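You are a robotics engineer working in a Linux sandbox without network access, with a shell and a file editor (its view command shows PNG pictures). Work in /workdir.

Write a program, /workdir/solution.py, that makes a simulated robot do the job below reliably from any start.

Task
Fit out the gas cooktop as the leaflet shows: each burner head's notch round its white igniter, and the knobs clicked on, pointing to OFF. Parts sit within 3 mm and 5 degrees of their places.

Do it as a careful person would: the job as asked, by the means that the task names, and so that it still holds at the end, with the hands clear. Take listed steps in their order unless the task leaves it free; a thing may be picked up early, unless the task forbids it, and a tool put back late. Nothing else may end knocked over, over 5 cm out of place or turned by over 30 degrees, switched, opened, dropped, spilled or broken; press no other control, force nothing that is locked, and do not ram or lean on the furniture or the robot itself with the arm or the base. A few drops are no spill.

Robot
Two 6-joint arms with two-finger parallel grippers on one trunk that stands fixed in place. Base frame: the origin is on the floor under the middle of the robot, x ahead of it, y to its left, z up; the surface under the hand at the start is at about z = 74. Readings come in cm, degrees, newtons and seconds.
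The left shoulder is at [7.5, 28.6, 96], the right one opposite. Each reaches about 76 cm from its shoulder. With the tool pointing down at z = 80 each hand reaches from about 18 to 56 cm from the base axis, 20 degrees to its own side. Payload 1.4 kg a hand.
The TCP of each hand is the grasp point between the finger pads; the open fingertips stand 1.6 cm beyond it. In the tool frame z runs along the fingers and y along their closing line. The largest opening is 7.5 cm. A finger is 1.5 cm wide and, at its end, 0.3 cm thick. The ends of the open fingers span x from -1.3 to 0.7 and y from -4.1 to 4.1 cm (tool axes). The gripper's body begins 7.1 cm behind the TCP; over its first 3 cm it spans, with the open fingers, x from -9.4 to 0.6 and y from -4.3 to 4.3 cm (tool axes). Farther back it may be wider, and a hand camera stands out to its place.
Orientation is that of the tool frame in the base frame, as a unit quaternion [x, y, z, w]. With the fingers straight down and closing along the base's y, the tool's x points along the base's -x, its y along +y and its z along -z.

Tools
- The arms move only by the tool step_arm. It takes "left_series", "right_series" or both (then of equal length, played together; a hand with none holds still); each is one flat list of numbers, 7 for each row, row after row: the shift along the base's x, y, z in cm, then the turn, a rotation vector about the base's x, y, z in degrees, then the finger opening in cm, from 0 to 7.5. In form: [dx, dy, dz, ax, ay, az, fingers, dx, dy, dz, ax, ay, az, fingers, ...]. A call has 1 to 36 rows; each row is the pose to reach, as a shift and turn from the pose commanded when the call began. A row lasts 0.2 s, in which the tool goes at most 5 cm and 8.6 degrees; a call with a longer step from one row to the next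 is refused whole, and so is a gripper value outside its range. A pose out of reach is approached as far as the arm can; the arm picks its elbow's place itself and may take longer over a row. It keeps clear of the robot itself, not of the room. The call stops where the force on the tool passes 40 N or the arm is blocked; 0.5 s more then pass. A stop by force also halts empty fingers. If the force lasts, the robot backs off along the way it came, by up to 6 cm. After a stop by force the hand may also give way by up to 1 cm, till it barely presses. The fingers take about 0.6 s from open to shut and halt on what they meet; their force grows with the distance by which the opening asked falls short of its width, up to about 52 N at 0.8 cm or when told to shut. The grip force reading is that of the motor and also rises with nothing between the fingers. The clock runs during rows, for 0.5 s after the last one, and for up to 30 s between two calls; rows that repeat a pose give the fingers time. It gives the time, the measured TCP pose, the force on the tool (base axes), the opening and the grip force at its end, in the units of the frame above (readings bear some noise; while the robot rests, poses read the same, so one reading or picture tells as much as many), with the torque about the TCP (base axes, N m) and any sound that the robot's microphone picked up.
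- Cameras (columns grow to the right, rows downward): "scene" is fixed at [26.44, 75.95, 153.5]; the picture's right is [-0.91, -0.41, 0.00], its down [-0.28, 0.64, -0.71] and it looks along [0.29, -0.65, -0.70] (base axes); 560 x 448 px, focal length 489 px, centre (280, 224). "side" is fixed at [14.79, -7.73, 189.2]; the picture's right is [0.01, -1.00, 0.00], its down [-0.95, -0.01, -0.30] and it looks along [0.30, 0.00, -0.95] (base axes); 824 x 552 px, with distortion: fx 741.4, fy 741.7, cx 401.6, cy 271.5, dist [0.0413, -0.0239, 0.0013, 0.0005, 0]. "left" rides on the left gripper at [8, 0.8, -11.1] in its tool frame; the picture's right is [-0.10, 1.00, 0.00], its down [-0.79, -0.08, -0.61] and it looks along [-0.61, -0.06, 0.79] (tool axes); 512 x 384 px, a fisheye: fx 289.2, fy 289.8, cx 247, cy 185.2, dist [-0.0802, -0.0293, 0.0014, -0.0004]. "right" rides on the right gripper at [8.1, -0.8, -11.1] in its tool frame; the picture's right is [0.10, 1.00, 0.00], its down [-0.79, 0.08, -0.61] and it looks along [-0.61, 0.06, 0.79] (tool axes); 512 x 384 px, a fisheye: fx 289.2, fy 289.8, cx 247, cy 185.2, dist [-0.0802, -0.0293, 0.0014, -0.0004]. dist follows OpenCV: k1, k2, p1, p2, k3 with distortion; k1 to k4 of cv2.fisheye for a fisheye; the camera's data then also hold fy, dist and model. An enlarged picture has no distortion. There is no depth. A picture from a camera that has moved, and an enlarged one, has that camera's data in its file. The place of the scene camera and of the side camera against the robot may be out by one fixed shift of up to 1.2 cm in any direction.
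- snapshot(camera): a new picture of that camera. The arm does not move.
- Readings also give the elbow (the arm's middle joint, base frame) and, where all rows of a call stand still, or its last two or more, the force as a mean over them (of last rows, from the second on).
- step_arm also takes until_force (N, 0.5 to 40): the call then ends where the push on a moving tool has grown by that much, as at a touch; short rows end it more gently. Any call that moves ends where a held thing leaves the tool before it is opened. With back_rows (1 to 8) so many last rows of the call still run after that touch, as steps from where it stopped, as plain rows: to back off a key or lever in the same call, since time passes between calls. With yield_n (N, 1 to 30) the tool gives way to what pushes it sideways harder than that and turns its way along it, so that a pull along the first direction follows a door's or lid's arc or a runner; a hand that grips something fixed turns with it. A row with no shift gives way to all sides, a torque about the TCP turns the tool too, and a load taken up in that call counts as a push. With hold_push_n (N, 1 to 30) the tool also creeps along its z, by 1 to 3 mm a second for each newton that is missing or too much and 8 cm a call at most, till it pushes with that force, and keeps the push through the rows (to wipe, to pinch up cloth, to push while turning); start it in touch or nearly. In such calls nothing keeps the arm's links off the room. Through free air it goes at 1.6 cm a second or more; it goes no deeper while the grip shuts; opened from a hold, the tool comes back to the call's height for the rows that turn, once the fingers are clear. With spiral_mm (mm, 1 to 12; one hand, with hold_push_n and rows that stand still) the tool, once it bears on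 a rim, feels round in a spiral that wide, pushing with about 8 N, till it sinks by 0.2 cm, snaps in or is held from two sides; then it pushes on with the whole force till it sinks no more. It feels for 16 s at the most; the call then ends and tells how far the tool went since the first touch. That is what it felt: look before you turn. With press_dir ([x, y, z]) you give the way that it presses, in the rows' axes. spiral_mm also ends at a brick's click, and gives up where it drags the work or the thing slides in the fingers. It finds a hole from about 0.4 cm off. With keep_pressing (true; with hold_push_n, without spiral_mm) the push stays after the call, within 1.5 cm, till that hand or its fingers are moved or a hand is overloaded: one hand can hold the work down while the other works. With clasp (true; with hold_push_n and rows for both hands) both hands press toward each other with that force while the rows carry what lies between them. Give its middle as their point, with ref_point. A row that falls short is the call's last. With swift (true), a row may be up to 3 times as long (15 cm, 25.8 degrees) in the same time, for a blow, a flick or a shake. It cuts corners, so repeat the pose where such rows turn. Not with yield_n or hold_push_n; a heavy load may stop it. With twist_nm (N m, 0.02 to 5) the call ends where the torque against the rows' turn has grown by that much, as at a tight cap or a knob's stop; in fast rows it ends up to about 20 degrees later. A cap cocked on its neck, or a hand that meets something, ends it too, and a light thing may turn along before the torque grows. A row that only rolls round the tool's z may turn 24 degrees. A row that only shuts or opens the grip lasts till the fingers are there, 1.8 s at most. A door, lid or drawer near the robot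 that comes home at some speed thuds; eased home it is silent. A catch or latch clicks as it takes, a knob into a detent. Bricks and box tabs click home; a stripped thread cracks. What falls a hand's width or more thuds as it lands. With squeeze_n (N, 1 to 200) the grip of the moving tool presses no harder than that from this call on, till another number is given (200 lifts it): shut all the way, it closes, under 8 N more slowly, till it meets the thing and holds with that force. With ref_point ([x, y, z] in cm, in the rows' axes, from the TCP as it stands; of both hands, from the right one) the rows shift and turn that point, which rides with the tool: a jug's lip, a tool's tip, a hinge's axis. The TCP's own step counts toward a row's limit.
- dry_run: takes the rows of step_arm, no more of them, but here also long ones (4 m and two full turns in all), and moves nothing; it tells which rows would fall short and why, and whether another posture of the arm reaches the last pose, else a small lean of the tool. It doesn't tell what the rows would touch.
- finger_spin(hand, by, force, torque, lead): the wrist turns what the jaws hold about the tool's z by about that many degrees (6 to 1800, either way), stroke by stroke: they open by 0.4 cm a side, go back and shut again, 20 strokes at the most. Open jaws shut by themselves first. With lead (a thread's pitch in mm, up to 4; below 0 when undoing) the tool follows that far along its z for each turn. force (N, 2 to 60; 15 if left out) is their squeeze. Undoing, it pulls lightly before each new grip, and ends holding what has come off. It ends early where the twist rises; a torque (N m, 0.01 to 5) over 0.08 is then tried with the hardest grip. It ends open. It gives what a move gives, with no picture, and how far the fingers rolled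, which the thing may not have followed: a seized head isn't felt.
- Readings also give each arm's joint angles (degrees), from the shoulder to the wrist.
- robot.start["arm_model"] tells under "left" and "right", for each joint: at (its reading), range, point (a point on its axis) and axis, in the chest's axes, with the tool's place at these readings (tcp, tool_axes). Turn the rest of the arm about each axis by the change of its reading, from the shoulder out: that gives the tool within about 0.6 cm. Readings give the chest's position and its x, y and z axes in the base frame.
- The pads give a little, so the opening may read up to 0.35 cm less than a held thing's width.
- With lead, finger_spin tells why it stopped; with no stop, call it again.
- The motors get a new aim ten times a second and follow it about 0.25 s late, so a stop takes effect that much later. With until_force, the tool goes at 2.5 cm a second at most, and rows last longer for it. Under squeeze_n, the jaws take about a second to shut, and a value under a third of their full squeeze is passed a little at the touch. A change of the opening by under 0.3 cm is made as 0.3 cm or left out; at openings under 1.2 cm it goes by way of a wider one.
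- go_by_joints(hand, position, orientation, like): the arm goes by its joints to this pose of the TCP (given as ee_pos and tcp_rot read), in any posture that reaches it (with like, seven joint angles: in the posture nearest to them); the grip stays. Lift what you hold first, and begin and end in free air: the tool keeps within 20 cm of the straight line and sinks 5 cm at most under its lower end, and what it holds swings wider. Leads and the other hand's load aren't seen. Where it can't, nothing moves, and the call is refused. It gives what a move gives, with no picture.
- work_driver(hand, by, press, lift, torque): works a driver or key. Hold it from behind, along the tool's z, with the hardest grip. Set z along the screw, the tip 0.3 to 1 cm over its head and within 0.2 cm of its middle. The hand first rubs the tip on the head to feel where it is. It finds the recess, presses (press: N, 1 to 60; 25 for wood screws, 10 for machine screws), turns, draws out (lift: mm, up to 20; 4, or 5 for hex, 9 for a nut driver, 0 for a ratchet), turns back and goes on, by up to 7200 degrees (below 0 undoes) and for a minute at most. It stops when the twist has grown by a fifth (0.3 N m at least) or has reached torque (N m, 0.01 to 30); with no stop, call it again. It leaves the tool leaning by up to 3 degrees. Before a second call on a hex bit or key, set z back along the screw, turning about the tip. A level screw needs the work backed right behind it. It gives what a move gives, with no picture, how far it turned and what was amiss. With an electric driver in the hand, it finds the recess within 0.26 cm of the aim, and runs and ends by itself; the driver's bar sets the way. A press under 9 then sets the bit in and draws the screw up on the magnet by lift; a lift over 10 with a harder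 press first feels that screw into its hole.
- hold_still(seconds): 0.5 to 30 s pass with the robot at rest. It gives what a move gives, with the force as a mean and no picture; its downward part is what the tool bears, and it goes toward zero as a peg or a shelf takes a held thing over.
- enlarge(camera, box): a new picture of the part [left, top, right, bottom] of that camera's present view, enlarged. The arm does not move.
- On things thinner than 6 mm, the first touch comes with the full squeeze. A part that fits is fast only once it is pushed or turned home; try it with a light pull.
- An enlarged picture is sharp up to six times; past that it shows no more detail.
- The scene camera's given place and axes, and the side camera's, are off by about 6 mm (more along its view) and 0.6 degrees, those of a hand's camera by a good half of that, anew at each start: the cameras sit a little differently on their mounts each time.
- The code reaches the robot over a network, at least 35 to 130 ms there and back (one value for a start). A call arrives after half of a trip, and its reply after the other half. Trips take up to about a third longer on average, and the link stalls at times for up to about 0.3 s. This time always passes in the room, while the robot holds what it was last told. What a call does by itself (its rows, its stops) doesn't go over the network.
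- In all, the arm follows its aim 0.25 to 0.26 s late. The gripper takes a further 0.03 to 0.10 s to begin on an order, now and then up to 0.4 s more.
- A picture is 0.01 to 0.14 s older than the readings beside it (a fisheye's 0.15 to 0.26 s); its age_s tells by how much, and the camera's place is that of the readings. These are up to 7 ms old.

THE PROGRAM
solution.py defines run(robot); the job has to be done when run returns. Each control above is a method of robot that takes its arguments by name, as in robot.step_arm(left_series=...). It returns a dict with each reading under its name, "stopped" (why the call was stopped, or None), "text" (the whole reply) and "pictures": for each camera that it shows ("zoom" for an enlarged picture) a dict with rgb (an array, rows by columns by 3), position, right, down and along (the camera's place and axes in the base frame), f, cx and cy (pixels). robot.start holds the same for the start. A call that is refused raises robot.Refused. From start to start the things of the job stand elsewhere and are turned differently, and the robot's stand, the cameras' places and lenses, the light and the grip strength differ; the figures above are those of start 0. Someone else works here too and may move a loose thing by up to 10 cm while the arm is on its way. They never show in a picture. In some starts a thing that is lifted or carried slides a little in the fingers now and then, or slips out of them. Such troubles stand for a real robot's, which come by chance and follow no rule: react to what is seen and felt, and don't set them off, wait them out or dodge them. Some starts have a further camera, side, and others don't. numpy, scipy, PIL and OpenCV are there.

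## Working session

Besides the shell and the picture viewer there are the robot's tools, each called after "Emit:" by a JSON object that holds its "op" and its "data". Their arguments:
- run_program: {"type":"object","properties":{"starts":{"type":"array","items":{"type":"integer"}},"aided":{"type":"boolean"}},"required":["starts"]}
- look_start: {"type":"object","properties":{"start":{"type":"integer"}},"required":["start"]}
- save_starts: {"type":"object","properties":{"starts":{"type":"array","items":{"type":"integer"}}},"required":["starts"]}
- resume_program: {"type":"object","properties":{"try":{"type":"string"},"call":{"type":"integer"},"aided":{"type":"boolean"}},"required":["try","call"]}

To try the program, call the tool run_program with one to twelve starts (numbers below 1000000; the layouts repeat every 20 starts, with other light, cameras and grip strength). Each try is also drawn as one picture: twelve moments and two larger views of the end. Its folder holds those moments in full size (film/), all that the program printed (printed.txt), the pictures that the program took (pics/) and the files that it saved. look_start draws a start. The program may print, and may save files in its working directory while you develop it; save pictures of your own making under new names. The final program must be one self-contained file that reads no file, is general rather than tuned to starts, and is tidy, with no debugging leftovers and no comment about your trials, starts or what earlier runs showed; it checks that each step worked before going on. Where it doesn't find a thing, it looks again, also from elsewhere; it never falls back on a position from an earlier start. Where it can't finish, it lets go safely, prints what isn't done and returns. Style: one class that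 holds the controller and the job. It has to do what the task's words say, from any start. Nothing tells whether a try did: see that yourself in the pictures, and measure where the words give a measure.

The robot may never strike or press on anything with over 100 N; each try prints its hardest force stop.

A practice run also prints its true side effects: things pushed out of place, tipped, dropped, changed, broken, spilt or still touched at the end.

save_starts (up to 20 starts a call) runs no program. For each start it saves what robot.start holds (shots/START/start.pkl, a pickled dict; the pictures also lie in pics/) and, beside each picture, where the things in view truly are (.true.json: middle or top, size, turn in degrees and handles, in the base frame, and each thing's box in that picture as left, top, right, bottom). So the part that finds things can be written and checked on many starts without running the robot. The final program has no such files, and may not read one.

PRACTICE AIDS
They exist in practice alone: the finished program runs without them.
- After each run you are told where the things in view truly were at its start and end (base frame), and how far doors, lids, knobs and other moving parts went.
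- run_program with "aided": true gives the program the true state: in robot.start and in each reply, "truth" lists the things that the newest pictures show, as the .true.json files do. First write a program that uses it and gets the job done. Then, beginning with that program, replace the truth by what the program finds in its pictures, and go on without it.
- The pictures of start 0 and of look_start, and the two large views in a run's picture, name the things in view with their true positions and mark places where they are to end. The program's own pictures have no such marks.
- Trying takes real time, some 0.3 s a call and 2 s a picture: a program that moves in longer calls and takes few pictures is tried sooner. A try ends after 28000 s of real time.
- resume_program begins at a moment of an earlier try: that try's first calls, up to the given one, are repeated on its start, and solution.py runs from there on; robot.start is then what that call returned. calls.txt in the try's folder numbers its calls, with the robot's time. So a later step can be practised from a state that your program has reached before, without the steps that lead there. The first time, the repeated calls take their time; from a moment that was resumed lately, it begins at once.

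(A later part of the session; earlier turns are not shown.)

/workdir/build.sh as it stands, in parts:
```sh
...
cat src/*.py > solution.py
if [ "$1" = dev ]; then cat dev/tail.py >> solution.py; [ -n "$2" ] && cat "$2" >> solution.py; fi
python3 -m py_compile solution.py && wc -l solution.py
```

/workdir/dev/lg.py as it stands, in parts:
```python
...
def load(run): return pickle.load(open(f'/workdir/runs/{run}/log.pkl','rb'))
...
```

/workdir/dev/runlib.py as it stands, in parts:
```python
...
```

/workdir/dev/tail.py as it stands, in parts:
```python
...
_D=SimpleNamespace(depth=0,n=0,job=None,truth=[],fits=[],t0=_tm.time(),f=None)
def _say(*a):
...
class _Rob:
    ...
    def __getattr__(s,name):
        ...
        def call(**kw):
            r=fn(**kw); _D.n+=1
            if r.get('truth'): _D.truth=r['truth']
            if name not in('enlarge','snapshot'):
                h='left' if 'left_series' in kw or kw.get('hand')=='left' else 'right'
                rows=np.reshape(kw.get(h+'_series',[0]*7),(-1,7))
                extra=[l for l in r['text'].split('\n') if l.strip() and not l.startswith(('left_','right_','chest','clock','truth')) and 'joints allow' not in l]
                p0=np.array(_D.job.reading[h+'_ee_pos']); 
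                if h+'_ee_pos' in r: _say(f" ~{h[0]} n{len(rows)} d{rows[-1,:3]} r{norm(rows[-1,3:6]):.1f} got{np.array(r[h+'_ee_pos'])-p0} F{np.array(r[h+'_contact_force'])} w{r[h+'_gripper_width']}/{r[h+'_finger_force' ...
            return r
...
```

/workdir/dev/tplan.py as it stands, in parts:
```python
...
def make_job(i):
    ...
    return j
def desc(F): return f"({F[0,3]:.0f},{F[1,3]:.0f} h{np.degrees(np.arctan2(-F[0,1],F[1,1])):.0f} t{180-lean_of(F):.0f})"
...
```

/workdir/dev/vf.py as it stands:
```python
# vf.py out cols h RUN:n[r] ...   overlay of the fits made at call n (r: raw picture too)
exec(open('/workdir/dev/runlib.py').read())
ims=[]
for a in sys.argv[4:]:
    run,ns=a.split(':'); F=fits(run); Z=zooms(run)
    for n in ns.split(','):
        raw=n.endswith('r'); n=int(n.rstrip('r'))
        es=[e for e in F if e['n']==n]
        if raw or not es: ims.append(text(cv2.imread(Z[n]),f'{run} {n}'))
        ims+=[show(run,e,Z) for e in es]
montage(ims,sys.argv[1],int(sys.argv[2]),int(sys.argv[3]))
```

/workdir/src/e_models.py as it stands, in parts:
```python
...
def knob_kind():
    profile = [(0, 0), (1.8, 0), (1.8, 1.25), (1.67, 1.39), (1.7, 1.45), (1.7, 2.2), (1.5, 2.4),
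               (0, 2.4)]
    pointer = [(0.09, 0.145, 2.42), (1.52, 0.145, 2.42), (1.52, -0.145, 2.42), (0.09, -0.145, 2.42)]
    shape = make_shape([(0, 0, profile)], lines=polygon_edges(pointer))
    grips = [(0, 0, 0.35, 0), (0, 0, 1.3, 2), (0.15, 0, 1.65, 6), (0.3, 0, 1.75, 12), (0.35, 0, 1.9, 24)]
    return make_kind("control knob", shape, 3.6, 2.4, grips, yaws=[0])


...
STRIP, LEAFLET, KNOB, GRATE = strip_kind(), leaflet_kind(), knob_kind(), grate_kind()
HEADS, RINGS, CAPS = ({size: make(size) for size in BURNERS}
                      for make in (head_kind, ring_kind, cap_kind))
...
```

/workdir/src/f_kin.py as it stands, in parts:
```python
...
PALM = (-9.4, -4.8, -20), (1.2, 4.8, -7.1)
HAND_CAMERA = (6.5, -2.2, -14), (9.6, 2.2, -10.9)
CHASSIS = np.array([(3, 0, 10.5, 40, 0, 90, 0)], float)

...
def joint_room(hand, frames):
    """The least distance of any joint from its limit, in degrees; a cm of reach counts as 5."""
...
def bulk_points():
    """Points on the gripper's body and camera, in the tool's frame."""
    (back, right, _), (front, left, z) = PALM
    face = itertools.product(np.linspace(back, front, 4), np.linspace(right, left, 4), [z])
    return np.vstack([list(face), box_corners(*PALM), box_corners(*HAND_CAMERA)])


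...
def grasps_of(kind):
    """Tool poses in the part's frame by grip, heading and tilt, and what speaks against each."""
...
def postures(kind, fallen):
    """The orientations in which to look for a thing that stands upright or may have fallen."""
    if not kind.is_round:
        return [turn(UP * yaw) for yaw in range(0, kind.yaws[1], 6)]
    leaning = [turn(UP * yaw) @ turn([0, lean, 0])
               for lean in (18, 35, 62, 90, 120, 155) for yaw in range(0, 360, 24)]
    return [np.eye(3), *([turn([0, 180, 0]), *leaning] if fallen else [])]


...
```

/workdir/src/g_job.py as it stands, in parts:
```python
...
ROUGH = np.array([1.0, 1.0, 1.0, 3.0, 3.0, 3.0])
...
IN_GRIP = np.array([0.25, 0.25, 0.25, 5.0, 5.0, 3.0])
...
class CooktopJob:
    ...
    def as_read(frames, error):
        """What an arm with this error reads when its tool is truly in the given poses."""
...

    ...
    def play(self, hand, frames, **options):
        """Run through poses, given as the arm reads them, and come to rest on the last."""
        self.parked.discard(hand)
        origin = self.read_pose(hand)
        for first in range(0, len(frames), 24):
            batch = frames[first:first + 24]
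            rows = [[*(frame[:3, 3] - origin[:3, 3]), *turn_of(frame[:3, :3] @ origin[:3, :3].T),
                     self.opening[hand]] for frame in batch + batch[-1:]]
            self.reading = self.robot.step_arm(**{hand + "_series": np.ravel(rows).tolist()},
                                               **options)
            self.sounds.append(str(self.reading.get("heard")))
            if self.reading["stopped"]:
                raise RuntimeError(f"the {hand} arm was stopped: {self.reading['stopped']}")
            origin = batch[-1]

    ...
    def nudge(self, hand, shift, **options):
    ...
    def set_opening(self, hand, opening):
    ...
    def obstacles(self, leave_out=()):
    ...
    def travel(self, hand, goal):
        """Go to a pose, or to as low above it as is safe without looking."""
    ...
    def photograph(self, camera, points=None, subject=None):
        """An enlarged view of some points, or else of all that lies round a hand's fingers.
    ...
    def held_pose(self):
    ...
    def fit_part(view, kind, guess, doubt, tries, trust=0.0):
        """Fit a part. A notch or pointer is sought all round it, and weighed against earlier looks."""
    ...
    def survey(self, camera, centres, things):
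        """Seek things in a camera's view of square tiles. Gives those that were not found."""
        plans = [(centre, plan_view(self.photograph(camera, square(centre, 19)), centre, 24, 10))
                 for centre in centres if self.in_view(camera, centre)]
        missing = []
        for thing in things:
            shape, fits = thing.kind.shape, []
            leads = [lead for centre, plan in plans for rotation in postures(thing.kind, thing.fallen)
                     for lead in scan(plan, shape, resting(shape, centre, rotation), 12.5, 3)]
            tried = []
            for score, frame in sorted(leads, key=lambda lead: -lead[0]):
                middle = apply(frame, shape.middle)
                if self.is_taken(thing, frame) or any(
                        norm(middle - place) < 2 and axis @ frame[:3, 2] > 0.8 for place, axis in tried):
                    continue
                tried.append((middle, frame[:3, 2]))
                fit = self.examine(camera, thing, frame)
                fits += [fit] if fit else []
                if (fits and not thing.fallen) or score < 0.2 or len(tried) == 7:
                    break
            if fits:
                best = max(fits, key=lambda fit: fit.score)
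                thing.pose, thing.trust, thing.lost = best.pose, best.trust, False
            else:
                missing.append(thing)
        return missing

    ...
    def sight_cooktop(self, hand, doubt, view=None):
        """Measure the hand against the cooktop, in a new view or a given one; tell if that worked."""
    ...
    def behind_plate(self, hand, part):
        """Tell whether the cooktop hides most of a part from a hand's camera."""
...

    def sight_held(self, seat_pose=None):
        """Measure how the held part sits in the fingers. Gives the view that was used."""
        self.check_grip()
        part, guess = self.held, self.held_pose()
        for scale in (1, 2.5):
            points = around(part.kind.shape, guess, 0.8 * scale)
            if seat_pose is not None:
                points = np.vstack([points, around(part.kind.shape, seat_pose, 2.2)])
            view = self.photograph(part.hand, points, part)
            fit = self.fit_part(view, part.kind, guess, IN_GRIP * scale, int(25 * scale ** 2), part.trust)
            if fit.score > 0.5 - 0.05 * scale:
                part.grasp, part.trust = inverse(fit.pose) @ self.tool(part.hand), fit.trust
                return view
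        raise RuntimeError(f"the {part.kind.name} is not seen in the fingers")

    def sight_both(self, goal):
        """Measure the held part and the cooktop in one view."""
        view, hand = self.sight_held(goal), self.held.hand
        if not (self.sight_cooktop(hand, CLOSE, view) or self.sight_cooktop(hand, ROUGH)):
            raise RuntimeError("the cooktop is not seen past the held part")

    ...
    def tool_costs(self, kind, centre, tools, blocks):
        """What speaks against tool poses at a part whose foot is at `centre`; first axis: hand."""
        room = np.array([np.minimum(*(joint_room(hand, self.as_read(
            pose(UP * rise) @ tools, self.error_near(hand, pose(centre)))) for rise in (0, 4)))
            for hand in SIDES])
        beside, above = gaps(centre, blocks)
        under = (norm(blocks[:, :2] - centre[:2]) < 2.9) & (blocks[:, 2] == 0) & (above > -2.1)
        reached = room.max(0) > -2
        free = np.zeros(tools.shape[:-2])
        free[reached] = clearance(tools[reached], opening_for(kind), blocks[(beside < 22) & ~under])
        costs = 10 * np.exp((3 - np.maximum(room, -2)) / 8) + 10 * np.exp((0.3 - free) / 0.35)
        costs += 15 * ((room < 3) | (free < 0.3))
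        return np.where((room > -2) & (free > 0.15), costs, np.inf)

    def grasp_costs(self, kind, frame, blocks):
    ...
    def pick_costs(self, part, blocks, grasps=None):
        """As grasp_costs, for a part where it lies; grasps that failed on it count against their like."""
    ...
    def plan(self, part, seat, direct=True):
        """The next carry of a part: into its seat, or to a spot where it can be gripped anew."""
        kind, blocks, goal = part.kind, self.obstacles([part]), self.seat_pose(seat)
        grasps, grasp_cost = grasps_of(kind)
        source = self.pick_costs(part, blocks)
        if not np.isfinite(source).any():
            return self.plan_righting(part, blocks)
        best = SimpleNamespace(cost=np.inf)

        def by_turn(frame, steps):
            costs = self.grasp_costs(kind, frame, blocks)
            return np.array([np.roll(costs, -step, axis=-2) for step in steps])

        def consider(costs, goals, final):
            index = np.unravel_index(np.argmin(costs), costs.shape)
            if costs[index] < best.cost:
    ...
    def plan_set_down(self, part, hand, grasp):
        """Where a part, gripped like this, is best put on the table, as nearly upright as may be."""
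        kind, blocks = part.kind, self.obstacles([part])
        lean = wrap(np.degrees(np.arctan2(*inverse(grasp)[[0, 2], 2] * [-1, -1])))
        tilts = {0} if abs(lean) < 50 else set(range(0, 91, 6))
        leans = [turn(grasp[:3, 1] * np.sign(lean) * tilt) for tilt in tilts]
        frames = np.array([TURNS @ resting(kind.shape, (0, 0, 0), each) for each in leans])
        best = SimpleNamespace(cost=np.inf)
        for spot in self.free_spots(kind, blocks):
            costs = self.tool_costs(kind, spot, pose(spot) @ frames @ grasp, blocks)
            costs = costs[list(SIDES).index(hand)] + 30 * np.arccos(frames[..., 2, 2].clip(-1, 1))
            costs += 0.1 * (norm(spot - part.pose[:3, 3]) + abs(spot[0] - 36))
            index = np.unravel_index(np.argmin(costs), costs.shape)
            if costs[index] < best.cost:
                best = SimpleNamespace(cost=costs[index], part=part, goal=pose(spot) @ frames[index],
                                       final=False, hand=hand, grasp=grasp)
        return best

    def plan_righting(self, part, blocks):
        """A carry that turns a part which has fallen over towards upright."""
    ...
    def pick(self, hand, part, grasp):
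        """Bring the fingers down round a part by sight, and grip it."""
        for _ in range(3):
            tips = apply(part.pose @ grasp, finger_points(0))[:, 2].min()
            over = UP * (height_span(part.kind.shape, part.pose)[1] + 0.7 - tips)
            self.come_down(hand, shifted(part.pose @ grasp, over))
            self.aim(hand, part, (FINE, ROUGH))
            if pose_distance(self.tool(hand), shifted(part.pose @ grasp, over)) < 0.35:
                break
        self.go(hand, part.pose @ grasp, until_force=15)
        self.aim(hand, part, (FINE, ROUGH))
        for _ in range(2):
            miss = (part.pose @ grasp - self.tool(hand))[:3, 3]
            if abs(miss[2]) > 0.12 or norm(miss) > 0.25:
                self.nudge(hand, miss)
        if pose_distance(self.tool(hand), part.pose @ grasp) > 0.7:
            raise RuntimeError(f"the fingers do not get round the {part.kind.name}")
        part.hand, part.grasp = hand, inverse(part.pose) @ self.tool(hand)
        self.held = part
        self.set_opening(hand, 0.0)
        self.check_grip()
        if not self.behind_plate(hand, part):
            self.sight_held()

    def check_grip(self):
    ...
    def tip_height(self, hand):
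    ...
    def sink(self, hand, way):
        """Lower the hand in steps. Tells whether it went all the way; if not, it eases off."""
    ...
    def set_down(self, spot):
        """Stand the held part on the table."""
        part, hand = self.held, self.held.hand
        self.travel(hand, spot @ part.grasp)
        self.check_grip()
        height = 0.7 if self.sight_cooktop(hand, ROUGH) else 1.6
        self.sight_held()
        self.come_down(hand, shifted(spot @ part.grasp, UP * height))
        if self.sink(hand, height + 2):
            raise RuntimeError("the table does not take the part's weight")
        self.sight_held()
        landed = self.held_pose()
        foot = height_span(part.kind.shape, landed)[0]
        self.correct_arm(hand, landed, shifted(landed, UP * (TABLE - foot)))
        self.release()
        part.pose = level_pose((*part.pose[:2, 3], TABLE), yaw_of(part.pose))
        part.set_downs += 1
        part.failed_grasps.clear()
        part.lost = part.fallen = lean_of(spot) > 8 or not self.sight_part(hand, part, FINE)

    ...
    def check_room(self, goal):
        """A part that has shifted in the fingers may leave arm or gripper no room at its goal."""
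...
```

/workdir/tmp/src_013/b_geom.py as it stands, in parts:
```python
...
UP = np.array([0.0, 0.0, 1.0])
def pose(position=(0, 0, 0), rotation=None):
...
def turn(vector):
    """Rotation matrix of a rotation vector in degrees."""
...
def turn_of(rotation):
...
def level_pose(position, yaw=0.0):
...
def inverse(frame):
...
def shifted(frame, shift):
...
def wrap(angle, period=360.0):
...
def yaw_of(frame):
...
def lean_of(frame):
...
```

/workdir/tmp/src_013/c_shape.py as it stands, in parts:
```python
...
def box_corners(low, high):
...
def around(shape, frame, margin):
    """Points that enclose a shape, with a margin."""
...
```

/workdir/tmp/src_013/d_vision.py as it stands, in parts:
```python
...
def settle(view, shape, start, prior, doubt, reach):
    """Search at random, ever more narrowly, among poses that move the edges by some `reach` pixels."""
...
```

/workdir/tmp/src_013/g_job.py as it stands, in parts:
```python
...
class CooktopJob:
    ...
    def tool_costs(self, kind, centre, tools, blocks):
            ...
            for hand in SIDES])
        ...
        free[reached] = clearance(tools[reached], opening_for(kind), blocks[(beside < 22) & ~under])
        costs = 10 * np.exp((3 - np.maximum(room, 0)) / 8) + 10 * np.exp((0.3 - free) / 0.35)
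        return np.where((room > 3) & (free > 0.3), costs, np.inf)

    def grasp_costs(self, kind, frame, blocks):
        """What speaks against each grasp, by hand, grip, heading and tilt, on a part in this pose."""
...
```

```bash
cd /workdir; cat dev/nt.sh; for r in 015_start9 015_start29; do echo == $r; sed -n '/MOVE/,$p' runs/$r/notes.txt | grep -v "examine\|find control knob s0.[0-3]" | cut -c1-190 | head -62; done
```

```text
#!/bin/bash
# nt.sh run from to : compact notes
awk -v a=$2 -v b=$3 '{n=substr($1,2)+0; if(n>=a&&n<=b)print}' /workdir/runs/$1/notes.txt | sed 's/ *\(left\|right\) joints allow.*//; s/large /L/g; s/small /s/g; s/burner //g; s/flame //g; s/control //g; s/  */ /g; s/\[ /[/g' | grep -v ' yaw 0 ev[0-9][0-9]' | cut -c1-${4:-170}
== 015_start9
[51] MOVE move 60.5 right T(68.33,-10.29,77.27 h1.4 t40.0) -> T(36.00,-12.56,77.27 h90.0 t40.0) final=False
[51] approach right control knob T(-0.10,-0.55,3.27 h80.0 t40.0)
[52]   ~r n2 d[0. 0. 0.] r0.0 got[-0.09  0.09 -0.06] F[-0.5 -1.   0.6] w5.3/0.0   
[52]  travel right T(68.33,-10.29,77.27 h1.4 t40.0)
[53]    ~r n25 d[ 41.83  13.54 -12.55] r51.4 got[ 41.82  13.62 -12.42] F[-2.2  1.3 -0.2] w5.3/0.0   
[54]    ~r n15 d[12.35 34.12 -2.61] r30.1 got[12.39 34.06 -2.69] F[-1.9  0.1  0.1] w5.3/0.0   
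[55]   find cooktop s0.61 c125 d[2.04 0.06 1.84] r[ 1.3 -3.7 -0.6] 0.3s
[55]   err [-1.16 -0.94 -2.47] [-4.68  3.07  1.85]
[55] pick right control knob T(-0.10,-0.55,3.27 h80.0 t40.0)
[56]   ~r n7 d[ 1.83 -0.11 -0.98] r3.3 got[ 1.07 -1.05  0.13] F[0.6 0.2 1.1] w5.3/0.1   right hand out of reach, approached as far as the arm can: row 3 (row 3: the arm is stretched; short b
[57]   find cooktop s0.63 c123 d[-0.79 -0.3  -1.43] r[-0.9  3.1  0.1] 0.2s
[57]   err [-0.59 -0.73 -0.53] [-3.86 -0.07  1.6 ]
[58]   ~r n7 d[ 0.19  0.73 -3.06] r3.1 got[-0.28 -0.2  -1.58] F[ 0.7 -0.2  1.3] w5.3/0.0   right hand out of reach, approached as far as the arm can: row 3 (row 3: the arm is stretched; shor
[59]   find cooktop s0.67 c142 d[-0.01 -0.1  -0.13] r[-0.  -0.4 -0.1] 0.2s
[59]   err [-0.56 -0.62 -0.46] [-3.84  0.31  1.69]
[60]   ~r n7 d[ 0.44  0.82 -1.54] r2.2 got[-0.73 -0.23 -1.76] F[ 0.3  0.  -1.5] w5.3/0.0   right hand out of reach, approached as far as the arm can: row 3 (row 3: the arm is stretched; shor
[61]   find cooktop s0.65 c140 d[-0.62 -0.19 -0.75] r[-0.7  1.4  0. ] 0.2s
[61]   err [ 0.01 -0.46  0.47] [-3.19 -1.05  1.61]
[62]   ~r n2 d[ 0.59  0.89 -2.19] r2.2 got[1.9  0.83 1.26] F[-1.  -0.6  3.8] w5.3/0.1 {'until_force': 15}  right hand out of reach, approached as far as the arm can: row 1 (row 1: the arm is
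[63]   find cooktop s0.19 c40 d[0.59 0.22 1.73] r[-2.2 -4.5  1.2] 0.3s
[64]   find cooktop s0.62 c141 d[0.59 0.33 1.6 ] r[ 1.2 -2.2  0.6] 0.3s
[64]   err [-0.56 -0.86 -1.49] [-4.37  1.16  1.13]
[65]   ~r n2 d[-0.73  0.46 -1.49] r0.0 got[-2.36 -0.07 -3.38] F[ 3.2  1.3 -1. ] w5.3/0.0   
[66]   ~r n2 d[1.63 0.53 1.89] r0.0 got[1.4  0.55 1.79] F[-1.  -1.8  0.5] w5.3/0.1   right hand out of reach, approached as far as the arm can: row 1 (row 1: the arm is stretched; short by 1
[67]   ~r n2 d[0. 0. 0.] r0.0 got[-0.15 -0.17 -0.05] F[-0.8  0.   3.6] w0.0/37.3   
[67]  !! TROUBLE in pick the control knob is not in the fingers 
[67] recover
[67]  give_up_held
[67]   release
[68]     ~r n2 d[0. 0. 0.] r0.0 got[-0.07  0.02 -0.26] F[ 0.1 -0.7  0.6] w5.31/0.1   
[69]     ~r n2 d[0.   0.   2.63] r0.0 got[-0.34 -0.1   2.51] F[ 0.2 -0.1 -0.8] w5.31/0.1   
[70]   ~r n3 d[0.   0.   3.06] r0.0 got[-0.05 -0.02 -0.08] F[ 0.1  0.  -0.1] w5.31/0.1   right hand out of reach, approached as far as the arm can: row 1 (row 1: the arm is stretched; short 
[71]   ~r n3 d[0.   0.   3.14] r0.0 got[-0.02  0.01  1.55] F[ 0.2  0.5 -0.8] w5.31/0.0   right hand out of reach, approached as far as the arm can: row 2 (row 2: the arm is stretched; short 
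[72]   ~r n2 d[0.   0.   1.58] r0.0 got[-0.17 -0.17  1.5 ] F[ 0.4  0.1 -0.1] w5.31/0.0   
[72] check_table
[73]  unconfirmed [('control knob', '(68.71,-10.45,73.94 y-78.6 l0.6)', True)]
[73]  travel right T(14.00,-58.00,97.00 h-70.0 t0.0)
[74]    ~r n25 d[-31.25 -46.88   8.65] r52.3 got[-31.  -46.8   8.8] F[0.4 0.  0.5] w5.31/0.0   
[75]    ~r n14 d[-23.31  -0.25   4.68] r28.3 got[-23.32  -0.15   4.77] F[ 0.7  0.4 -0.8] w5.31/0.1   
[75]  unconfirmed [('control knob', '(68.71,-10.45,73.94 y-78.6 l0.6)', True)]
[75]  survey side [1] [1]
[77]    find control knob s0.68 c77 d[-0.1  -0.02 -0.45] r[-12.5   6.5   0. ] 0.3s
[77]    yaw 0 ev0.0
[78]    yaw 122 ev-6.8
[79]    find control knob s0.40 c39 d[ 0.07 -0.    0.39] r[ 7.4  0.2 -0. ] 0.4s
[79]    yaw 0 ev0.0
[80]    find control knob s0.77 c45 d[ 0.05 -0.03  0.25] r[ 0.9  0.7 -0. ] 0.3s
[80]    yaw 0 ev0.0
[81]    find control knob s0.42 c41 d[-0.2  -0.42  0.21] r[-5.4  1.5 -0. ] 0.4s
[81]    yaw 0 ev0.0
[82]    find control knob s0.43 c64 d[-0.65  0.09 -0.49] r[-3.7  9.4 -0.1] 0.3s
[82]    yaw 0 ev0.0
[83]    find control knob s0.40 c68 d[-0.64 -0.11 -0.47] r[5.9 3.9 0. ] 0.4s
[83]    yaw 0 ev0.0
[83]   -> [0]
[83] MOVE move inf
[83] Traceback (most recent call last):
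  File "solution.py", line 1917, in run
    try: DEV(job) if 'DEV' in globals() else job.run()
         ~~~^^^^^
  File "solution.py", line 1932, in DEV
    if not job.attempt(step): job.recover()
== 015_start29
[48] MOVE move 61.6 right T(67.37,-7.84,77.27 h1.8 t40.0) -> T(36.00,-6.56,77.27 h90.0 t40.0) final=False
[48] approach right control knob T(-0.10,-0.55,3.27 h80.0 t40.0)
[49]   ~r n2 d[0. 0. 0.] r0.0 got[-0.04 -0.02 -0.07] F[ 0.3 -0.3  0.2] w5.3/0.1   
[49]  travel right T(67.37,-7.84,77.27 h1.8 t40.0)
[50]    ~r n25 d[ 42.01  15.02 -12.48] r51.5 got[ 41.71  15.07 -12.42] F[-1.1  0.8  0. ] w5.3/0.0   
[51]    ~r n15 d[11.04 35.21 -2.57] r30.2 got[10.62 34.06 -3.57] F[ 0.7 -0.4  0.2] w5.3/0.0   right hand out of reach, approached as far as the arm can: row 14 (row 14: the arm is stretched;
[52]    ~r n2 d[0.73 1.1  0.68] r2.0 got[0.81 0.93 1.41] F[-1.1  0.   0.6] w5.3/0.0   right hand out of reach, approached as far as the arm can: row 1 (row 1: the arm is stretched; short by 
[53]   find cooktop s0.69 c129 d[ 1.46 -0.33  0.41] r[ 0.4 -1.9 -0.2] 0.3s
[53]   err [-1.5   1.41 -1.04] [-4.22  1.18  2.33]
[53] pick right control knob T(-0.10,-0.55,3.27 h80.0 t40.0)
[54]   ~r n7 d[ 1.22 -0.21 -3.02] r0.8 got[ 0.82 -0.97 -1.64] F[ 0.8  0.3 -0.6] w5.3/0.0   right hand out of reach, approached as far as the arm can: row 3 (row 3: the arm is stretched; shor
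[55]   find cooktop s0.68 c143 d[ 0.02 -0.38 -0.36] r[-0.2  0.2 -0.3] 0.2s
[55]   err [-1.52  1.84 -0.65] [-4.02  0.92  2.65]
[56]   ~r n7 d[ 0.42  0.33 -1.77] r1.5 got[-0.19 -0.37 -1.14] F[0.9 0.2 0.6] w5.3/0.1   right hand out of reach, approached as far as the arm can: row 3 (row 3: the arm is stretched; short b
[57]   find cooktop s0.70 c150 d[-0.7  -0.2  -1.03] r[-0.8  2.   0.1] 0.2s
[57]   err [-0.93  1.98  0.69] [-3.23 -1.09  2.5 ]
[58]   ~r n7 d[ 0.02  0.56 -1.97] r2.6 got[-0.1  -0.19 -0.5 ] F[-1.5 -0.7  1.3] w5.3/0.1   right hand out of reach, approached as far as the arm can: row 3 (row 3: the arm is stretched; shor
[59]   find cooktop s0.70 c168 d[0.74 0.27 1.26] r[ 1.  -3.3  0.4] 0.3s
[59]   err [-1.62  1.66 -1.04] [-4.17  2.19  2.2 ]
[60]   ~r n2 d[ 0.82  1.06 -1.21] r3.1 got[ 0.88  0.93 -0.81] F[-0.7 -1.   0.9] w5.3/0.1 {'until_force': 15}  
[61]   find cooktop s0.63 c141 d[-0.29  0.16 -0.3 ] r[-0.1  1.   0.2] 0.3s
[61]   err [-1.35  1.46 -0.55] [-4.05  1.17  1.92]
[62]   ~r n2 d[-0.33  0.34 -0.89] r0.0 got[-0.25  0.39 -1.11] F[ 3.5  0.1 -0.1] w5.3/0.1   
[63]   ~r n2 d[-0.08 -0.05  0.22] r0.0 got[-0.13  0.02  0.08] F[ 3.1  0.7 -0.2] w5.3/0.2   
[64]   ~r n2 d[0. 0. 0.] r0.0 got[-0.13 -0.01  0.03] F[ 2.5 -0.7  1.3] w3.2/51.3   
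[64] set_down (36.00,-6.00,74.00 y10.0 l0.0)
[64]  travel right T(35.93,-6.60,77.13 h89.7 t41.1)
[65]    ~r n4 d[0.   0.   7.47] r0.0 got[-0.27 -0.07  4.49] F[ 0.5 -0.1  0. ] w3.2/51.2   right hand out of reach, approached as far as the arm can: row 3 (row 3: the arm is stretched; short
[66]    ~r n2 d[0.27 0.07 2.98] r0.8 got[-0.11  0.    2.16] F[ 0.1 -0.5 -0.5] w3.2/51.0   right hand out of reach, approached as far as the arm can: row 1 (row 1: the arm is stretched; short
[67]    ~r n2 d[0.38 0.07 0.82] r0.3 got[0.   0.01 0.13] F[ 0.3 -0.4 -0.2] w3.2/51.1   right hand out of reach, approached as far as the arm can: row 1 (row 1: the arm is stretched; short by
[68]    ~r n16 d[-32.05   1.67   0.49] r88.0 got[-31.87   1.46   0.51] F[ 1.1  0.9 -0.7] w3.2/50.3   
[69]    ~r n3 d[-0.18  0.21 -5.02] r0.4 got[-0.23  0.28 -4.83] F[ 0.6 -0.5 -0.2] w3.2/51.1   
[70]   find cooktop s0.64 c66 d[-0.18 -0.45 -0.29] r[-1.3  0.7 -0.1] 0.3s
[70]   err [-0.05  1.4  -0.34] [-2.56 -1.48  2.14]
[72]   yaw -122 ev0.0
[72]  !! TROUBLE in sight_held the control knob is not seen in the fingers 
[72] recover
[72]  set_down (36.00,-6.00,74.00 y-100.0 l0.0)
[72]   travel right T(35.46,-5.72,77.13 h-20.3 t41.1)
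[73]     ~r n20 d[-0.56  0.44 -0.17] r110.4 got[-0.67  0.62 -0.11] F[-1.  -1.2 -0.7] w3.2/50.7   
[74]    find cooktop s0.63 c232 d[0.35 0.28 0.29] r[ 1.9 -1.9 -0.5] 0.3s
[74]    err [-0.32  1.    0.12] [-4.4   0.44  2.68]
[76]   !! TROUBLE in sight_held the control knob is not seen in the fingers 
[76]  give_up_held
[76]   sink right 20
[77]     ~r n2 d[ 0.   0.  -0.5] r0.0 got[-0.02 -0.06 -0.6 ] F[ 0.  -0.1  1. ] w3.2/51.3   
[78]     ~r n2 d[ 0.   0.  -0.5] r0.0 got[-0.04  0.02 -0.37] F[ 0.2 -0.5  0.5] w3.2/51.0   
[79]     ~r n2 d[ 0.   0.  -0.5] r0.0 got[-0.03 -0.02 -0.47] F[-0.2  0.7  1.3] w3.2/51.3   
[80]     ~r n2 d[ 0.   0.  -0.5] r0.0 got[ 0.09  0.01 -0.58] F[ 0.2 -0.3 -0.7] w3.2/50.8   
[81]     ~r n2 d[ 0.   0.  -0.5] r0.0 got[ 0.07 -0.05 -0.27] F[-0.3 -0.7  4.1] w3.2/50.6   
[82]     ~r n2 d[ 0.   0.  -0.5] r0.0 got[ 0.46 -0.04 -0.11] F[-3.9  0.2  9.4] w3.2/50.9   
[83]     ~r n2 d[ 0.   0.  -0.5] r0.0 got[ 0.4  -0.01 -0.2 ] F[-3.9  0.  14. ] w3.2/50.6   
[84]     ~r n2 d[0.   0.   0.75] r0.0 got[-0.16  0.06  0.18] F[ 0.9 -0.1  1.3] w3.2/50.6   
[84]    -> False
[84]   release
[85]     ~r n2 d[0. 0. 0.] r0.0 got[-0.57  0.04 -0.2 ] F[ 0.7  0.9 -0.2] w5.3/0.1   
[86]     ~r n2 d[0.   0.   2.69] r0.0 got[-0.15 -0.12  2.44] F[-0.1  0.5 -1.8] w5.3/0.1   
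[87]   ~r n2 d[0.   0.   1.67] r0.0 got[0.03 0.   1.67] F[ 0.   0.4 -0.8] w5.3/0.1   
[87] travel right T(14.00,-58.00,97.00 h-70.0 t0.0)
[88]   ~r n25 d[-16.85 -50.98  14.58] r59.6 got[-16.88 -50.88  14.68] F[-0.8  2.3 -0.5] w5.3/0.0   
[89]   ~r n3 d[-4.44 -0.94  1.22] r5.0 got[-4.33 -0.89  1.14] F[-1.1  0.9 -0.9] w5.3/0.0   
[89] END 186s real, cpu 30s
```

```bash
cd /workdir; python3 dev/vf.py tmp/a.png 4 400 015_start9:55,57,61,64 015_start29:57,59,61,61r,70r,72r,76r; grep -h -o "stretched; short by [0-9.]*.*" runs/015_start29/notes.txt | head -3; grep -n "MOVE" -A32 runs/015_start2/notes.txt | cut -c1-170
```

```text
stretched; short by 0.9 cm and 1.0 degrees)
stretched; short by 0.5 cm and 0.0 degrees)
stretched; short by 0.9 cm and 2.0 degrees)
126:[46] MOVE move 22.8 left T(68.17,18.78,77.27 h-4.0 t40.0) -> T(51.48,29.81,77.27 h20.0 t40.0) final=False
127-[46] approach left control knob T(-0.28,-0.48,3.27 h60.0 t40.0)
128-[47]   ~l n2 d[0. 0. 0.] r0.0 got[-0.03  0.01  0.  ] F[-0.2 -0.9 -0.6] w5.3/0.0   
129-[47]  travel left T(68.17,18.78,77.27 h-4.0 t40.0)
130-[48]    ~l n25 d[ 36.36 -36.11 -15.25] r82.7 got[ 36.25 -36.21 -15.38] F[-1.1  0.2  0.7] w5.3/0.0   
131-[49]    ~l n7 d[17.71 -3.2   0.  ] r0.0 got[17.8  -3.33  0.07] F[-2.2  1.  -0.5] w5.3/0.2   
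132-[50]   find cooktop s0.78 c138 d[ 1.05  0.53 -0.14] r[ 1.2 -2.2 -0.2] 0.4s
133-[50]   err [-1.01  0.19 -1.56] [1.85 4.13 0.24]
134-[50] pick left control knob T(-0.28,-0.48,3.27 h60.0 t40.0)
135-[51]   ~l n7 d[ 0.98  0.65 -2.59] r2.5 got[ 0.98  0.74 -2.38] F[ 0.8 -0.3  0.8] w5.3/0.1   
136-[52]   find cooktop s0.74 c103 d[-0.56  0.14 -0.6 ] r[0.  0.9 0. ] 0.2s
137-[52]   err [-0.48  0.05 -0.78] [1.84 3.22 0.24]
138-[53]   ~l n7 d[-0.53  0.05 -0.98] r0.7 got[-0.52  0.1  -1.08] F[-2.4  0.   1.3] w5.3/0.0   
139-[54]   find cooktop s0.73 c106 d[0.03 0.04 0.09] r[ 0.  0. -0.] 0.2s
140-[54]   err [-0.52  0.02 -0.88] [1.8  3.19 0.28]
141-[55]   ~l n2 d[ 0.03 -0.02 -1.28] r0.3 got[ 0.02 -0.07 -1.16] F[ 0.7 -0.2 -0.1] w5.3/0.1 {'until_force': 15}  
142-[56]   find cooktop s0.68 c96 d[-0.04 -0.06 -0.02] r[-0.1 -0.1 -0.1] 0.1s
143-[56]   err [-0.5   0.09 -0.85] [1.85 3.26 0.33]
144-[57]   ~l n2 d[-0.01 -0.02 -0.14] r0.0 got[-0.02 -0.02 -0.24] F[-1.6  1.   0.8] w5.3/0.0   
145-[58]   ~l n2 d[0. 0. 0.] r0.0 got[ 0.18 -0.1   0.01] F[-1.  -0.6  1.2] w3.23/58.7   
146-[58] set_down (52.00,30.00,74.00 y-40.0 l0.0)
147-[58]  travel left T(51.47,29.81,77.18 h19.9 t39.9)
148-[59]    ~l n4 d[0.  0.  6.3] r0.0 got[-0.03  0.05  5.75] F[-0.8  0.  -0.9] w3.23/58.7   
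149-[60]    ~l n2 d[ 0.03 -0.05  0.55] r0.6 got[ 0.03 -0.01  0.59] F[ 2.2 -1.3 -1.2] w3.23/59.4   
150-[61]    ~l n9 d[-16.87  11.09  -0.04] r23.8 got[-17.13  11.16   0.16] F[ 0.7 -0.1 -0.7] w3.2/58.6   
151-[62]    ~l n3 d[ 0.26 -0.07 -4.01] r0.2 got[ 0.48 -0.17 -3.72] F[-1.  -0.4 -0.8] w3.2/58.7   
152-[63]   find cooktop s0.74 c52 d[ 0.31  0.17 -0.48] r[-0.1 -0.1  0.2] 0.3s
153-[63]   err [-0.71 -0.06 -0.34] [1.92 3.37 0.15]
154-[64]   find control knob s0.71 c547 d[-0.18 -0.21 -0.05] r[0.1 1.2 2.8] 0.3s
155-[64]   yaw 0 ev11.2
156-[64]   held (51.75,29.71,77.26 y-37.3 l1.1) in tool [1.84 0.04 2.66] [-0.65 -0.02 -0.76] truth[ 0.54  0.01 -0.27] y-40 l0
157-[65]   ~l n7 d[ 0.21  0.35 -2.56] r2.9 got[ 0.14  0.34 -2.62] F[ 0.  -0.4  0.9] w3.2/58.6   
158-[65]  sink left 2.70
```

View /workdir/tmp/a.png

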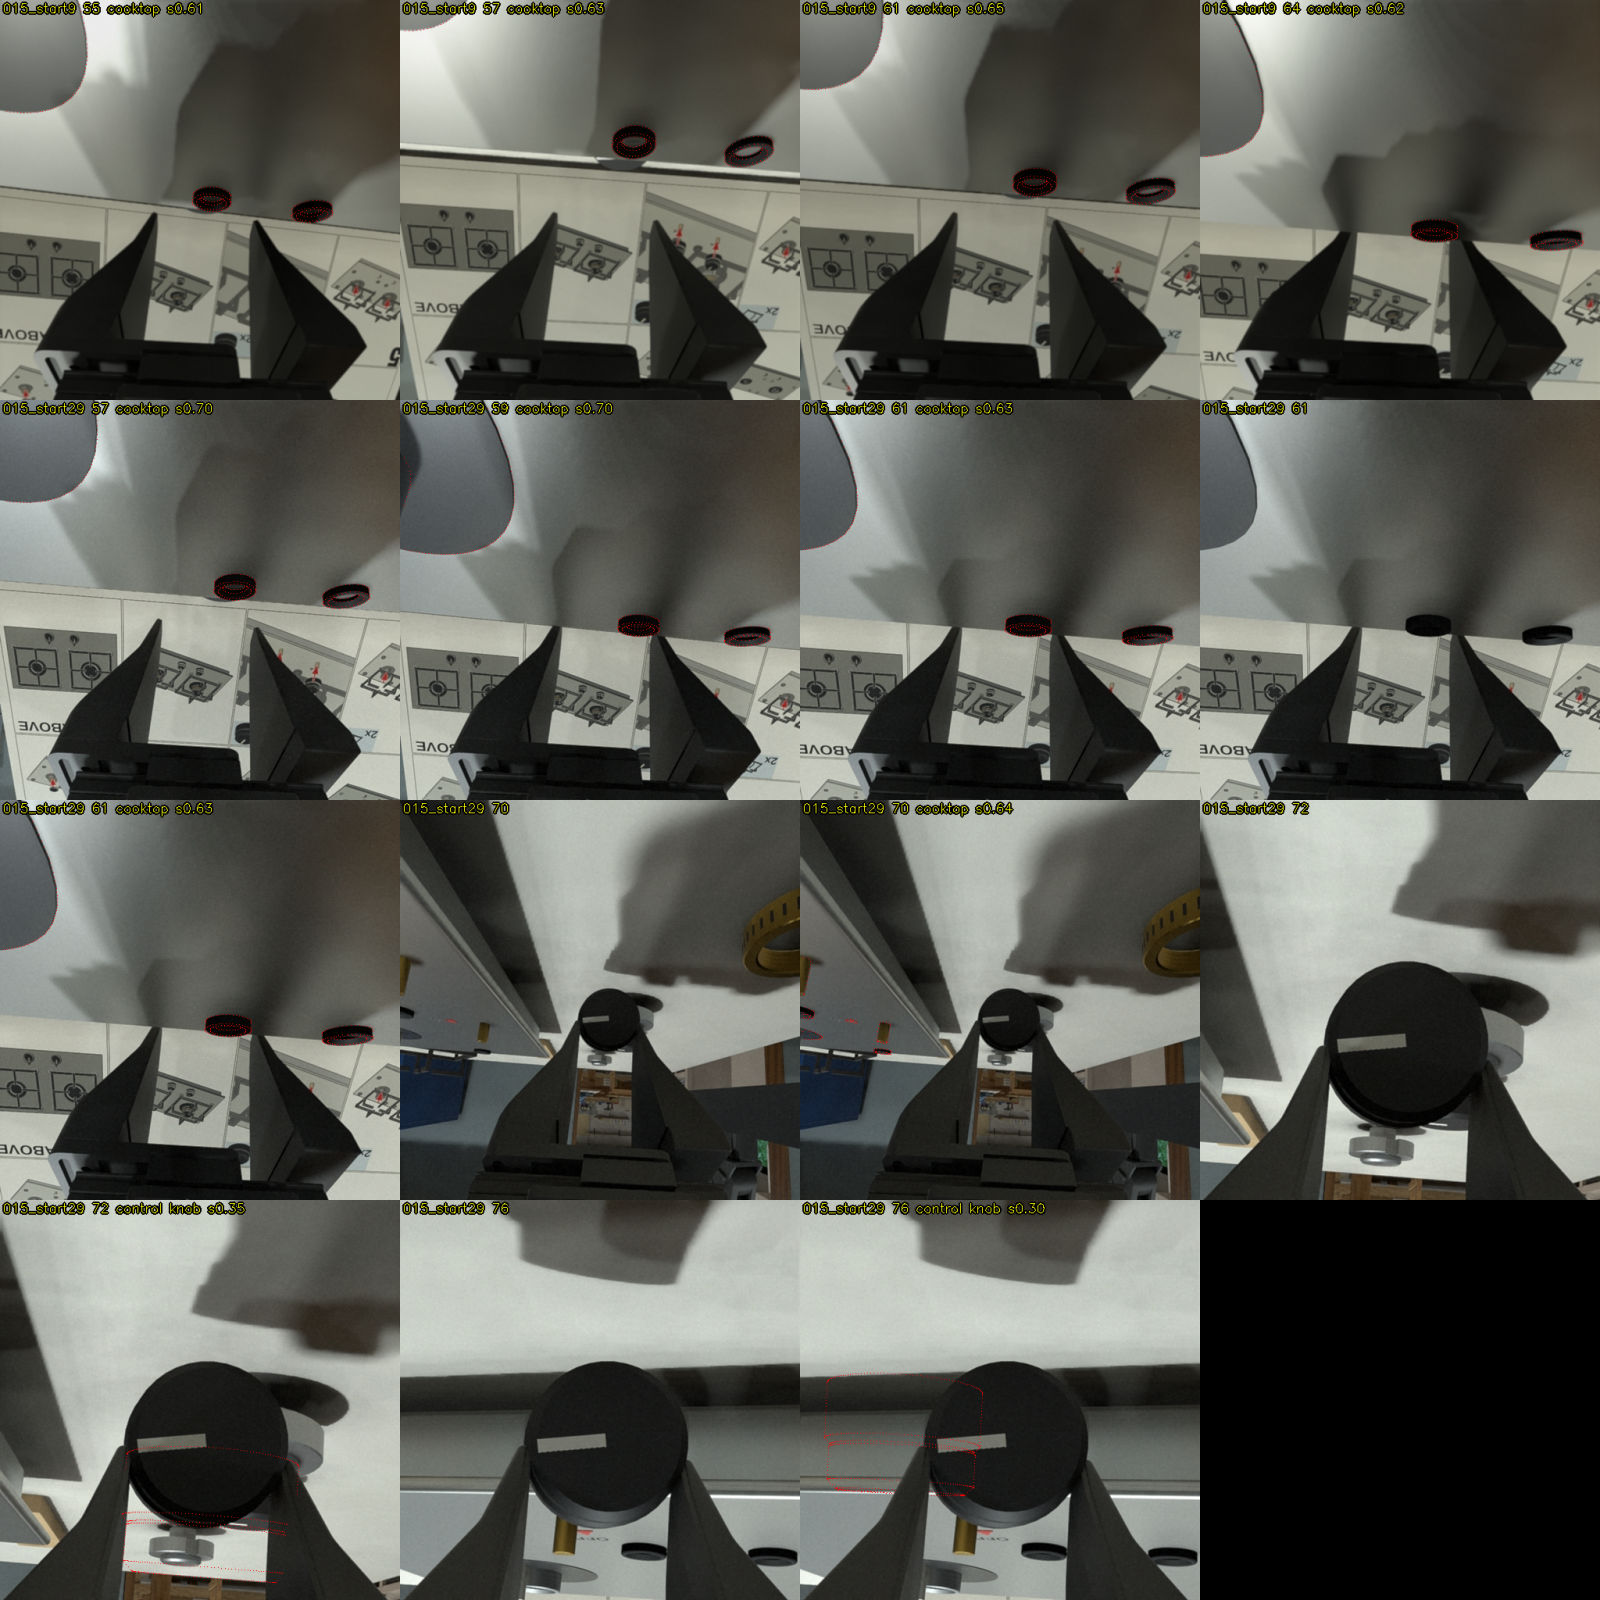

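```bash
cd /workdir; python3 - <<'E'
def rep(a,b):
    global s
    assert s.count(a)==1,(s.count(a),a)
    s=s.replace(a,b)
def block(start,end,new):
    global s
    i=s.index(start); j=s.index(end,i); s=s[:i]+new+s[j:]
p='src/f_kin.py'; s=open(p).read()
rep('''HAND_CAMERA = (6.5, -2.2, -14), (9.6, 2.2, -10.9)
''','''HAND_CAMERA = [(x, y, z) for x, z in ((8.4, -10.55), (9.95, -12.5), (8, -14), (6.5, -12.1))
               for y in (2.2, -2.2)]
''')
rep("box_corners(*HAND_CAMERA)","HAND_CAMERA")
rep('''    leaning = [turn(UP * yaw) @ turn([0, lean, 0])
               for lean in (18, 35, 62, 90, 120, 155) for yaw in range(0, 360, 24)]
    return [np.eye(3), *([turn([0, 180, 0]), *leaning] if fallen else [])]
''','''    leans = [18, 35, 62, 90] + ([] if kind in RINGS.values() else [120, 155, 180])
    return [np.eye(3)] + [turn(UP * yaw) @ turn([0, lean, 0]) for lean in leans if fallen
                          for yaw in range(0, 360, 24 if lean < 180 else 360)]
'''.replace("kind in RINGS.values()",'"ring" in kind.name'))
open(p,'w').write(s)
p='src/e_models.py'; s=open(p).read()
rep('''(0.15, 0, 1.65, 6), (0.3, 0, 1.75, 12), (0.35, 0, 1.9, 24)]''','''(0.15, 0, 1.65, 6), (0.4, 0, 1.85, 12), (0.5, 0, 2, 25)]''')
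open(p,'w').write(s)
p='src/g_job.py'; s=open(p).read()
rep("reached = room.max(0) > -2","reached = room.max(0) > 0")
rep('''        costs = 10 * np.exp((3 - np.maximum(room, -2)) / 8) + 10 * np.exp((0.3 - free) / 0.35)
        costs += 15 * ((room < 3) | (free < 0.3))
        return np.where((room > -2) & (free > 0.15), costs, np.inf)
''','''        costs = 10 * np.exp((3 - np.maximum(room, 0)) / 8) + 10 * np.exp((0.3 - free) / 0.35)
        costs += 40 * (room < 3) + 10 * (free < 0.3)
        return np.where((room > 0) & (free > 0.15), costs, np.inf)
''')
rep('''            rows = [[*(frame[:3, 3] - origin[:3, 3]), *turn_of(frame[:3, :3] @ origin[:3, :3].T),
                     self.opening[hand]] for frame in batch + batch[-1:]]
''','''            pause = batch[-1:] * (1 if joint_room(hand, batch[-1]) > 12 else 4)
            rows = [[*(frame[:3, 3] - origin[:3, 3]), *turn_of(frame[:3, :3] @ origin[:3, :3].T),
                     self.opening[hand]] for frame in batch + pause]
''')
rep('''        """Run through poses, given as the arm reads them, and come to rest on the last."""''',
'''        """Run through poses, given as the arm reads them, and come to rest on the last.

        An arm that is nearly stretched takes longer to settle.
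        """''')
block('''    def sight_held(''','''    def sight_both(''','''    def sight_held(self, seat_pose=None):
        """Measure how the held part sits in the fingers. Gives the view that was used."""
        self.check_grip()
        part, guess, tool = self.held, self.held_pose(), self.tool(self.held.hand)
        tips = shifted(tool, 1.2 * tool[:3, 2])
        for scale, swings in ((1, [0]), (2.5, [0]), (2.5, [-90, -60, -30, 30, 60, 90])):
            points = around(part.kind.shape, guess, 0.8 * scale)
            if seat_pose is not None:
                points = np.vstack([points, around(part.kind.shape, seat_pose, 2.2)])
            view = self.photograph(part.hand, points, part)
            guesses = [tips @ pose(rotation=turn([0, angle, 0])) @ inverse(tips) @ guess
                       for angle in swings]
            fit = max((self.fit_part(view, part.kind, each, IN_GRIP * scale, int(25 * scale ** 2),
                                     part.trust) for each in guesses), key=lambda fit: fit.score)
            if fit.score > (0.4 if scale > 1 and swings == [0] else 0.45):
                part.grasp, part.trust = inverse(fit.pose) @ tool, fit.trust
                return view
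        raise RuntimeError(f"the {part.kind.name} is not seen in the fingers")

''')
rep('''        part.hand, part.grasp = hand, inverse(part.pose) @ self.tool(hand)
        self.held = part
        self.set_opening(hand, 0.0)
        self.check_grip()
        if not self.behind_plate(hand, part):
            self.sight_held()
''','''        tucked_away = self.behind_plate(hand, part)
        if tucked_away:
            self.sink(hand, min(0.4, self.tip_height(hand) - part.pose[2, 3] - 0.35))
        part.hand, part.grasp = hand, inverse(part.pose) @ self.tool(hand)
        self.held = part
        self.set_opening(hand, 0.0)
        if tucked_away:
            self.check_grip()
            away = self.cooktop.pose[:3, 0]
            for shift in (0.4 * away + 0.6 * UP, 0.1 * away + 1.5 * UP, 2.5 * UP):
                self.nudge(hand, shift)
        self.sight_held()
''')
rep('''        self.travel(hand, spot @ part.grasp)
        self.check_grip()
        height = 0.7 if self.sight_cooktop(hand, ROUGH) else 1.6
        self.sight_held()
''','''        self.check_room(spot)
        self.travel(hand, spot @ part.grasp)
        self.sight_held()
        self.check_room(spot)
        height = 0.7 if self.sight_cooktop(hand, ROUGH) else 1.6
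''')
rep('''        lean = wrap(np.degrees(np.arctan2(*inverse(grasp)[[0, 2], 2] * [-1, -1])))
        tilts = {0} if abs(lean) < 50 else set(range(0, 91, 6))
        leans = [turn(grasp[:3, 1] * np.sign(lean) * tilt) for tilt in tilts]
''','''        tilt = np.degrees(np.arctan2(-grasp[2, 0], -grasp[2, 2]))
        leans = [turn(grasp[:3, 1] * np.sign(tilt) * lean)
                 for lean in np.arange(0, abs(tilt) + 1 if kind.is_round else 1, 6)]
''')
rep('''                best = max(fits, key=lambda fit: fit.score)
''','''                best = max(fits, key=lambda fit: fit.score + 0.06 * (lean_of(fit.pose) < 8))
''')
rep('''        if not np.isfinite(source).any():
            return self.plan_righting(part, blocks)
''','''        if not np.isfinite(source).any():
            return self.plan_righting(part, blocks)
''')
open(p,'w').write(s)
p='dev/tail.py'; s=open(p).read()
rep("            if name not in('enlarge','snapshot'):","            if name=='enlarge' and _D.n<4: _say('enlarge keys',list(r))\n            if name not in('enlarge','snapshot'):")
open(p,'w').write(s)
E
cat > dev/t9.py <<'E'
exec(open('/workdir/dev/tplan.py').read().split("if __name__")[0])
j=make_job(9); s=pickle.load(open('/workdir/runs/013_start9/state.pkl','rb'))
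j.cooktop.pose,j.leaflet.pose=s['cooktop'],s['leaflet']
p=[q for q in j.parts if q.kind is KNOB and q.pose[0,3]>60][0]
for err in (np.eye(4),pose((0.36,-0.7,-0.3),turn([-3.5,0.8,1.4])),pose((0.8,-0.7,-0.8),turn([-0.7,3,-1.4])),pose((-0.5,0,-0.3),turn([0,-2,0])),pose((-.56,-.62,-.46),turn([-3.8,.3,1.7])),pose((-1.35+1,1.46-2.4,-.55),turn([-4,1.2,1.9]))):
  j.known_errors['right']=[(np.eye(4),err)]
  for dx in (-0.15,0,0.15):
    p.pose=level_pose(s['parts'][-1][:3,3]+[dx,0,0],yaw_of(s['parts'][-1]))
    c=j.pick_costs(p,j.obstacles([p])); i=np.unravel_index(np.argmin(c),c.shape)
    T=p.pose@grasps_of(KNOB)[0][i[1:]]
    print(err[:3,3],dx,round(c[i],1),np.isfinite(c).sum(),KNOB.grips[i[1]],desc(T),joint_room('right',j.as_read(T,err)).round(1))
j.known_errors['right']=[]
g=grasps_of(KNOB)[0][2,0,8]
for a in (0,40,77,-40):
    tips=shifted(g,1.2*g[:3,2]); part=tips@pose(rotation=turn([0,a,0]))@inverse(tips)
    G=inverse(part)@g; t=time.time()
    m=j.plan_set_down(p,'right',G); T=m.goal@m.grasp
    print(a,'grasp tilt',round(np.degrees(np.arctan2(-G[2,0],-G[2,2]))),'cost',round(m.cost,1),'lean',round(lean_of(m.goal)),desc(T),'signed',round(np.degrees(np.arctan2(-T[2,0],-T[2,2]))),f'{time.time()-t:.1f}s')
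E
python3 dev/t9.py
```

```text
[0. 0. 0.] -0.15 42.8 2 (0.5, 0, 2, 25) (68,-10 h1 t45) 7.5
[0. 0. 0.] 0 29.4 3 (0.4, 0, 1.85, 12) (68,-10 h1 t45) 7.3
[0. 0. 0.] 0.15 26.9 5 (0.4, 0, 1.85, 12) (69,-10 h1 t45) 6.6
[ 0.36 -0.7  -0.3 ] -0.15 40.5 4 (0.5, 0, 2, 25) (68,-10 h1 t45) 10.7
[ 0.36 -0.7  -0.3 ] 0 27.0 5 (0.4, 0, 1.85, 12) (68,-10 h1 t45) 10.5
[ 0.36 -0.7  -0.3 ] 0.15 24.3 7 (0.4, 0, 1.85, 12) (69,-10 h1 t45) 9.8
[ 0.8 -0.7 -0.8] -0.15 30.0 6 (0.4, 0, 1.85, 12) (68,-10 h1 t40) 6.9
[ 0.8 -0.7 -0.8] 0 24.8 8 (0.4, 0, 1.85, 12) (68,-10 h1 t45) 15.5
[ 0.8 -0.7 -0.8] 0.15 22.0 10 (0.4, 0, 1.85, 12) (69,-10 h1 t45) 14.8
[-0.5  0.  -0.3] -0.15 91.0 1 (0.4, 0, 1.85, 12) (68,-10 h1 t45) 2.1
[-0.5  0.  -0.3] 0 inf 0 (0, 0, 0.35, 0) (69,-10 h-79 t0) -67.1
[-0.5  0.  -0.3] 0.15 102.8 1 (0.5, 0, 2, 25) (69,-10 h11 t45) 2.5
[-0.56 -0.62 -0.46] -0.15 44.5 2 (0.5, 0, 2, 25) (68,-10 h1 t45) 5.8
[-0.56 -0.62 -0.46] 0 31.1 2 (0.4, 0, 1.85, 12) (68,-10 h1 t45) 5.6
[-0.56 -0.62 -0.46] 0.15 28.8 3 (0.4, 0, 1.85, 12) (69,-10 h1 t45) 4.9
[-0.35 -0.94 -0.55] -0.15 42.6 2 (0.5, 0, 2, 25) (68,-10 h1 t45) 7.7
[-0.35 -0.94 -0.55] 0 29.2 3 (0.4, 0, 1.85, 12) (68,-10 h1 t45) 7.5
[-0.35 -0.94 -0.55] 0.15 26.7 4 (0.4, 0, 1.85, 12) (69,-10 h1 t45) 6.8
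0 grasp tilt 40 cost 3.3 lean 0 (36,-12 h-30 t40) signed 40 0.3s
40 grasp tilt 80 cost 16.2 lean 24 (36,-12 h-20 t56) signed 56 0.6s
77 grasp tilt 117 cost 35.7 lean 60 (36,-12 h-20 t57) signed 57 0.6s
-40 grasp tilt 0 cost 3.4 lean 0 (36,-12 h110 t0) signed 0 0.1s
```

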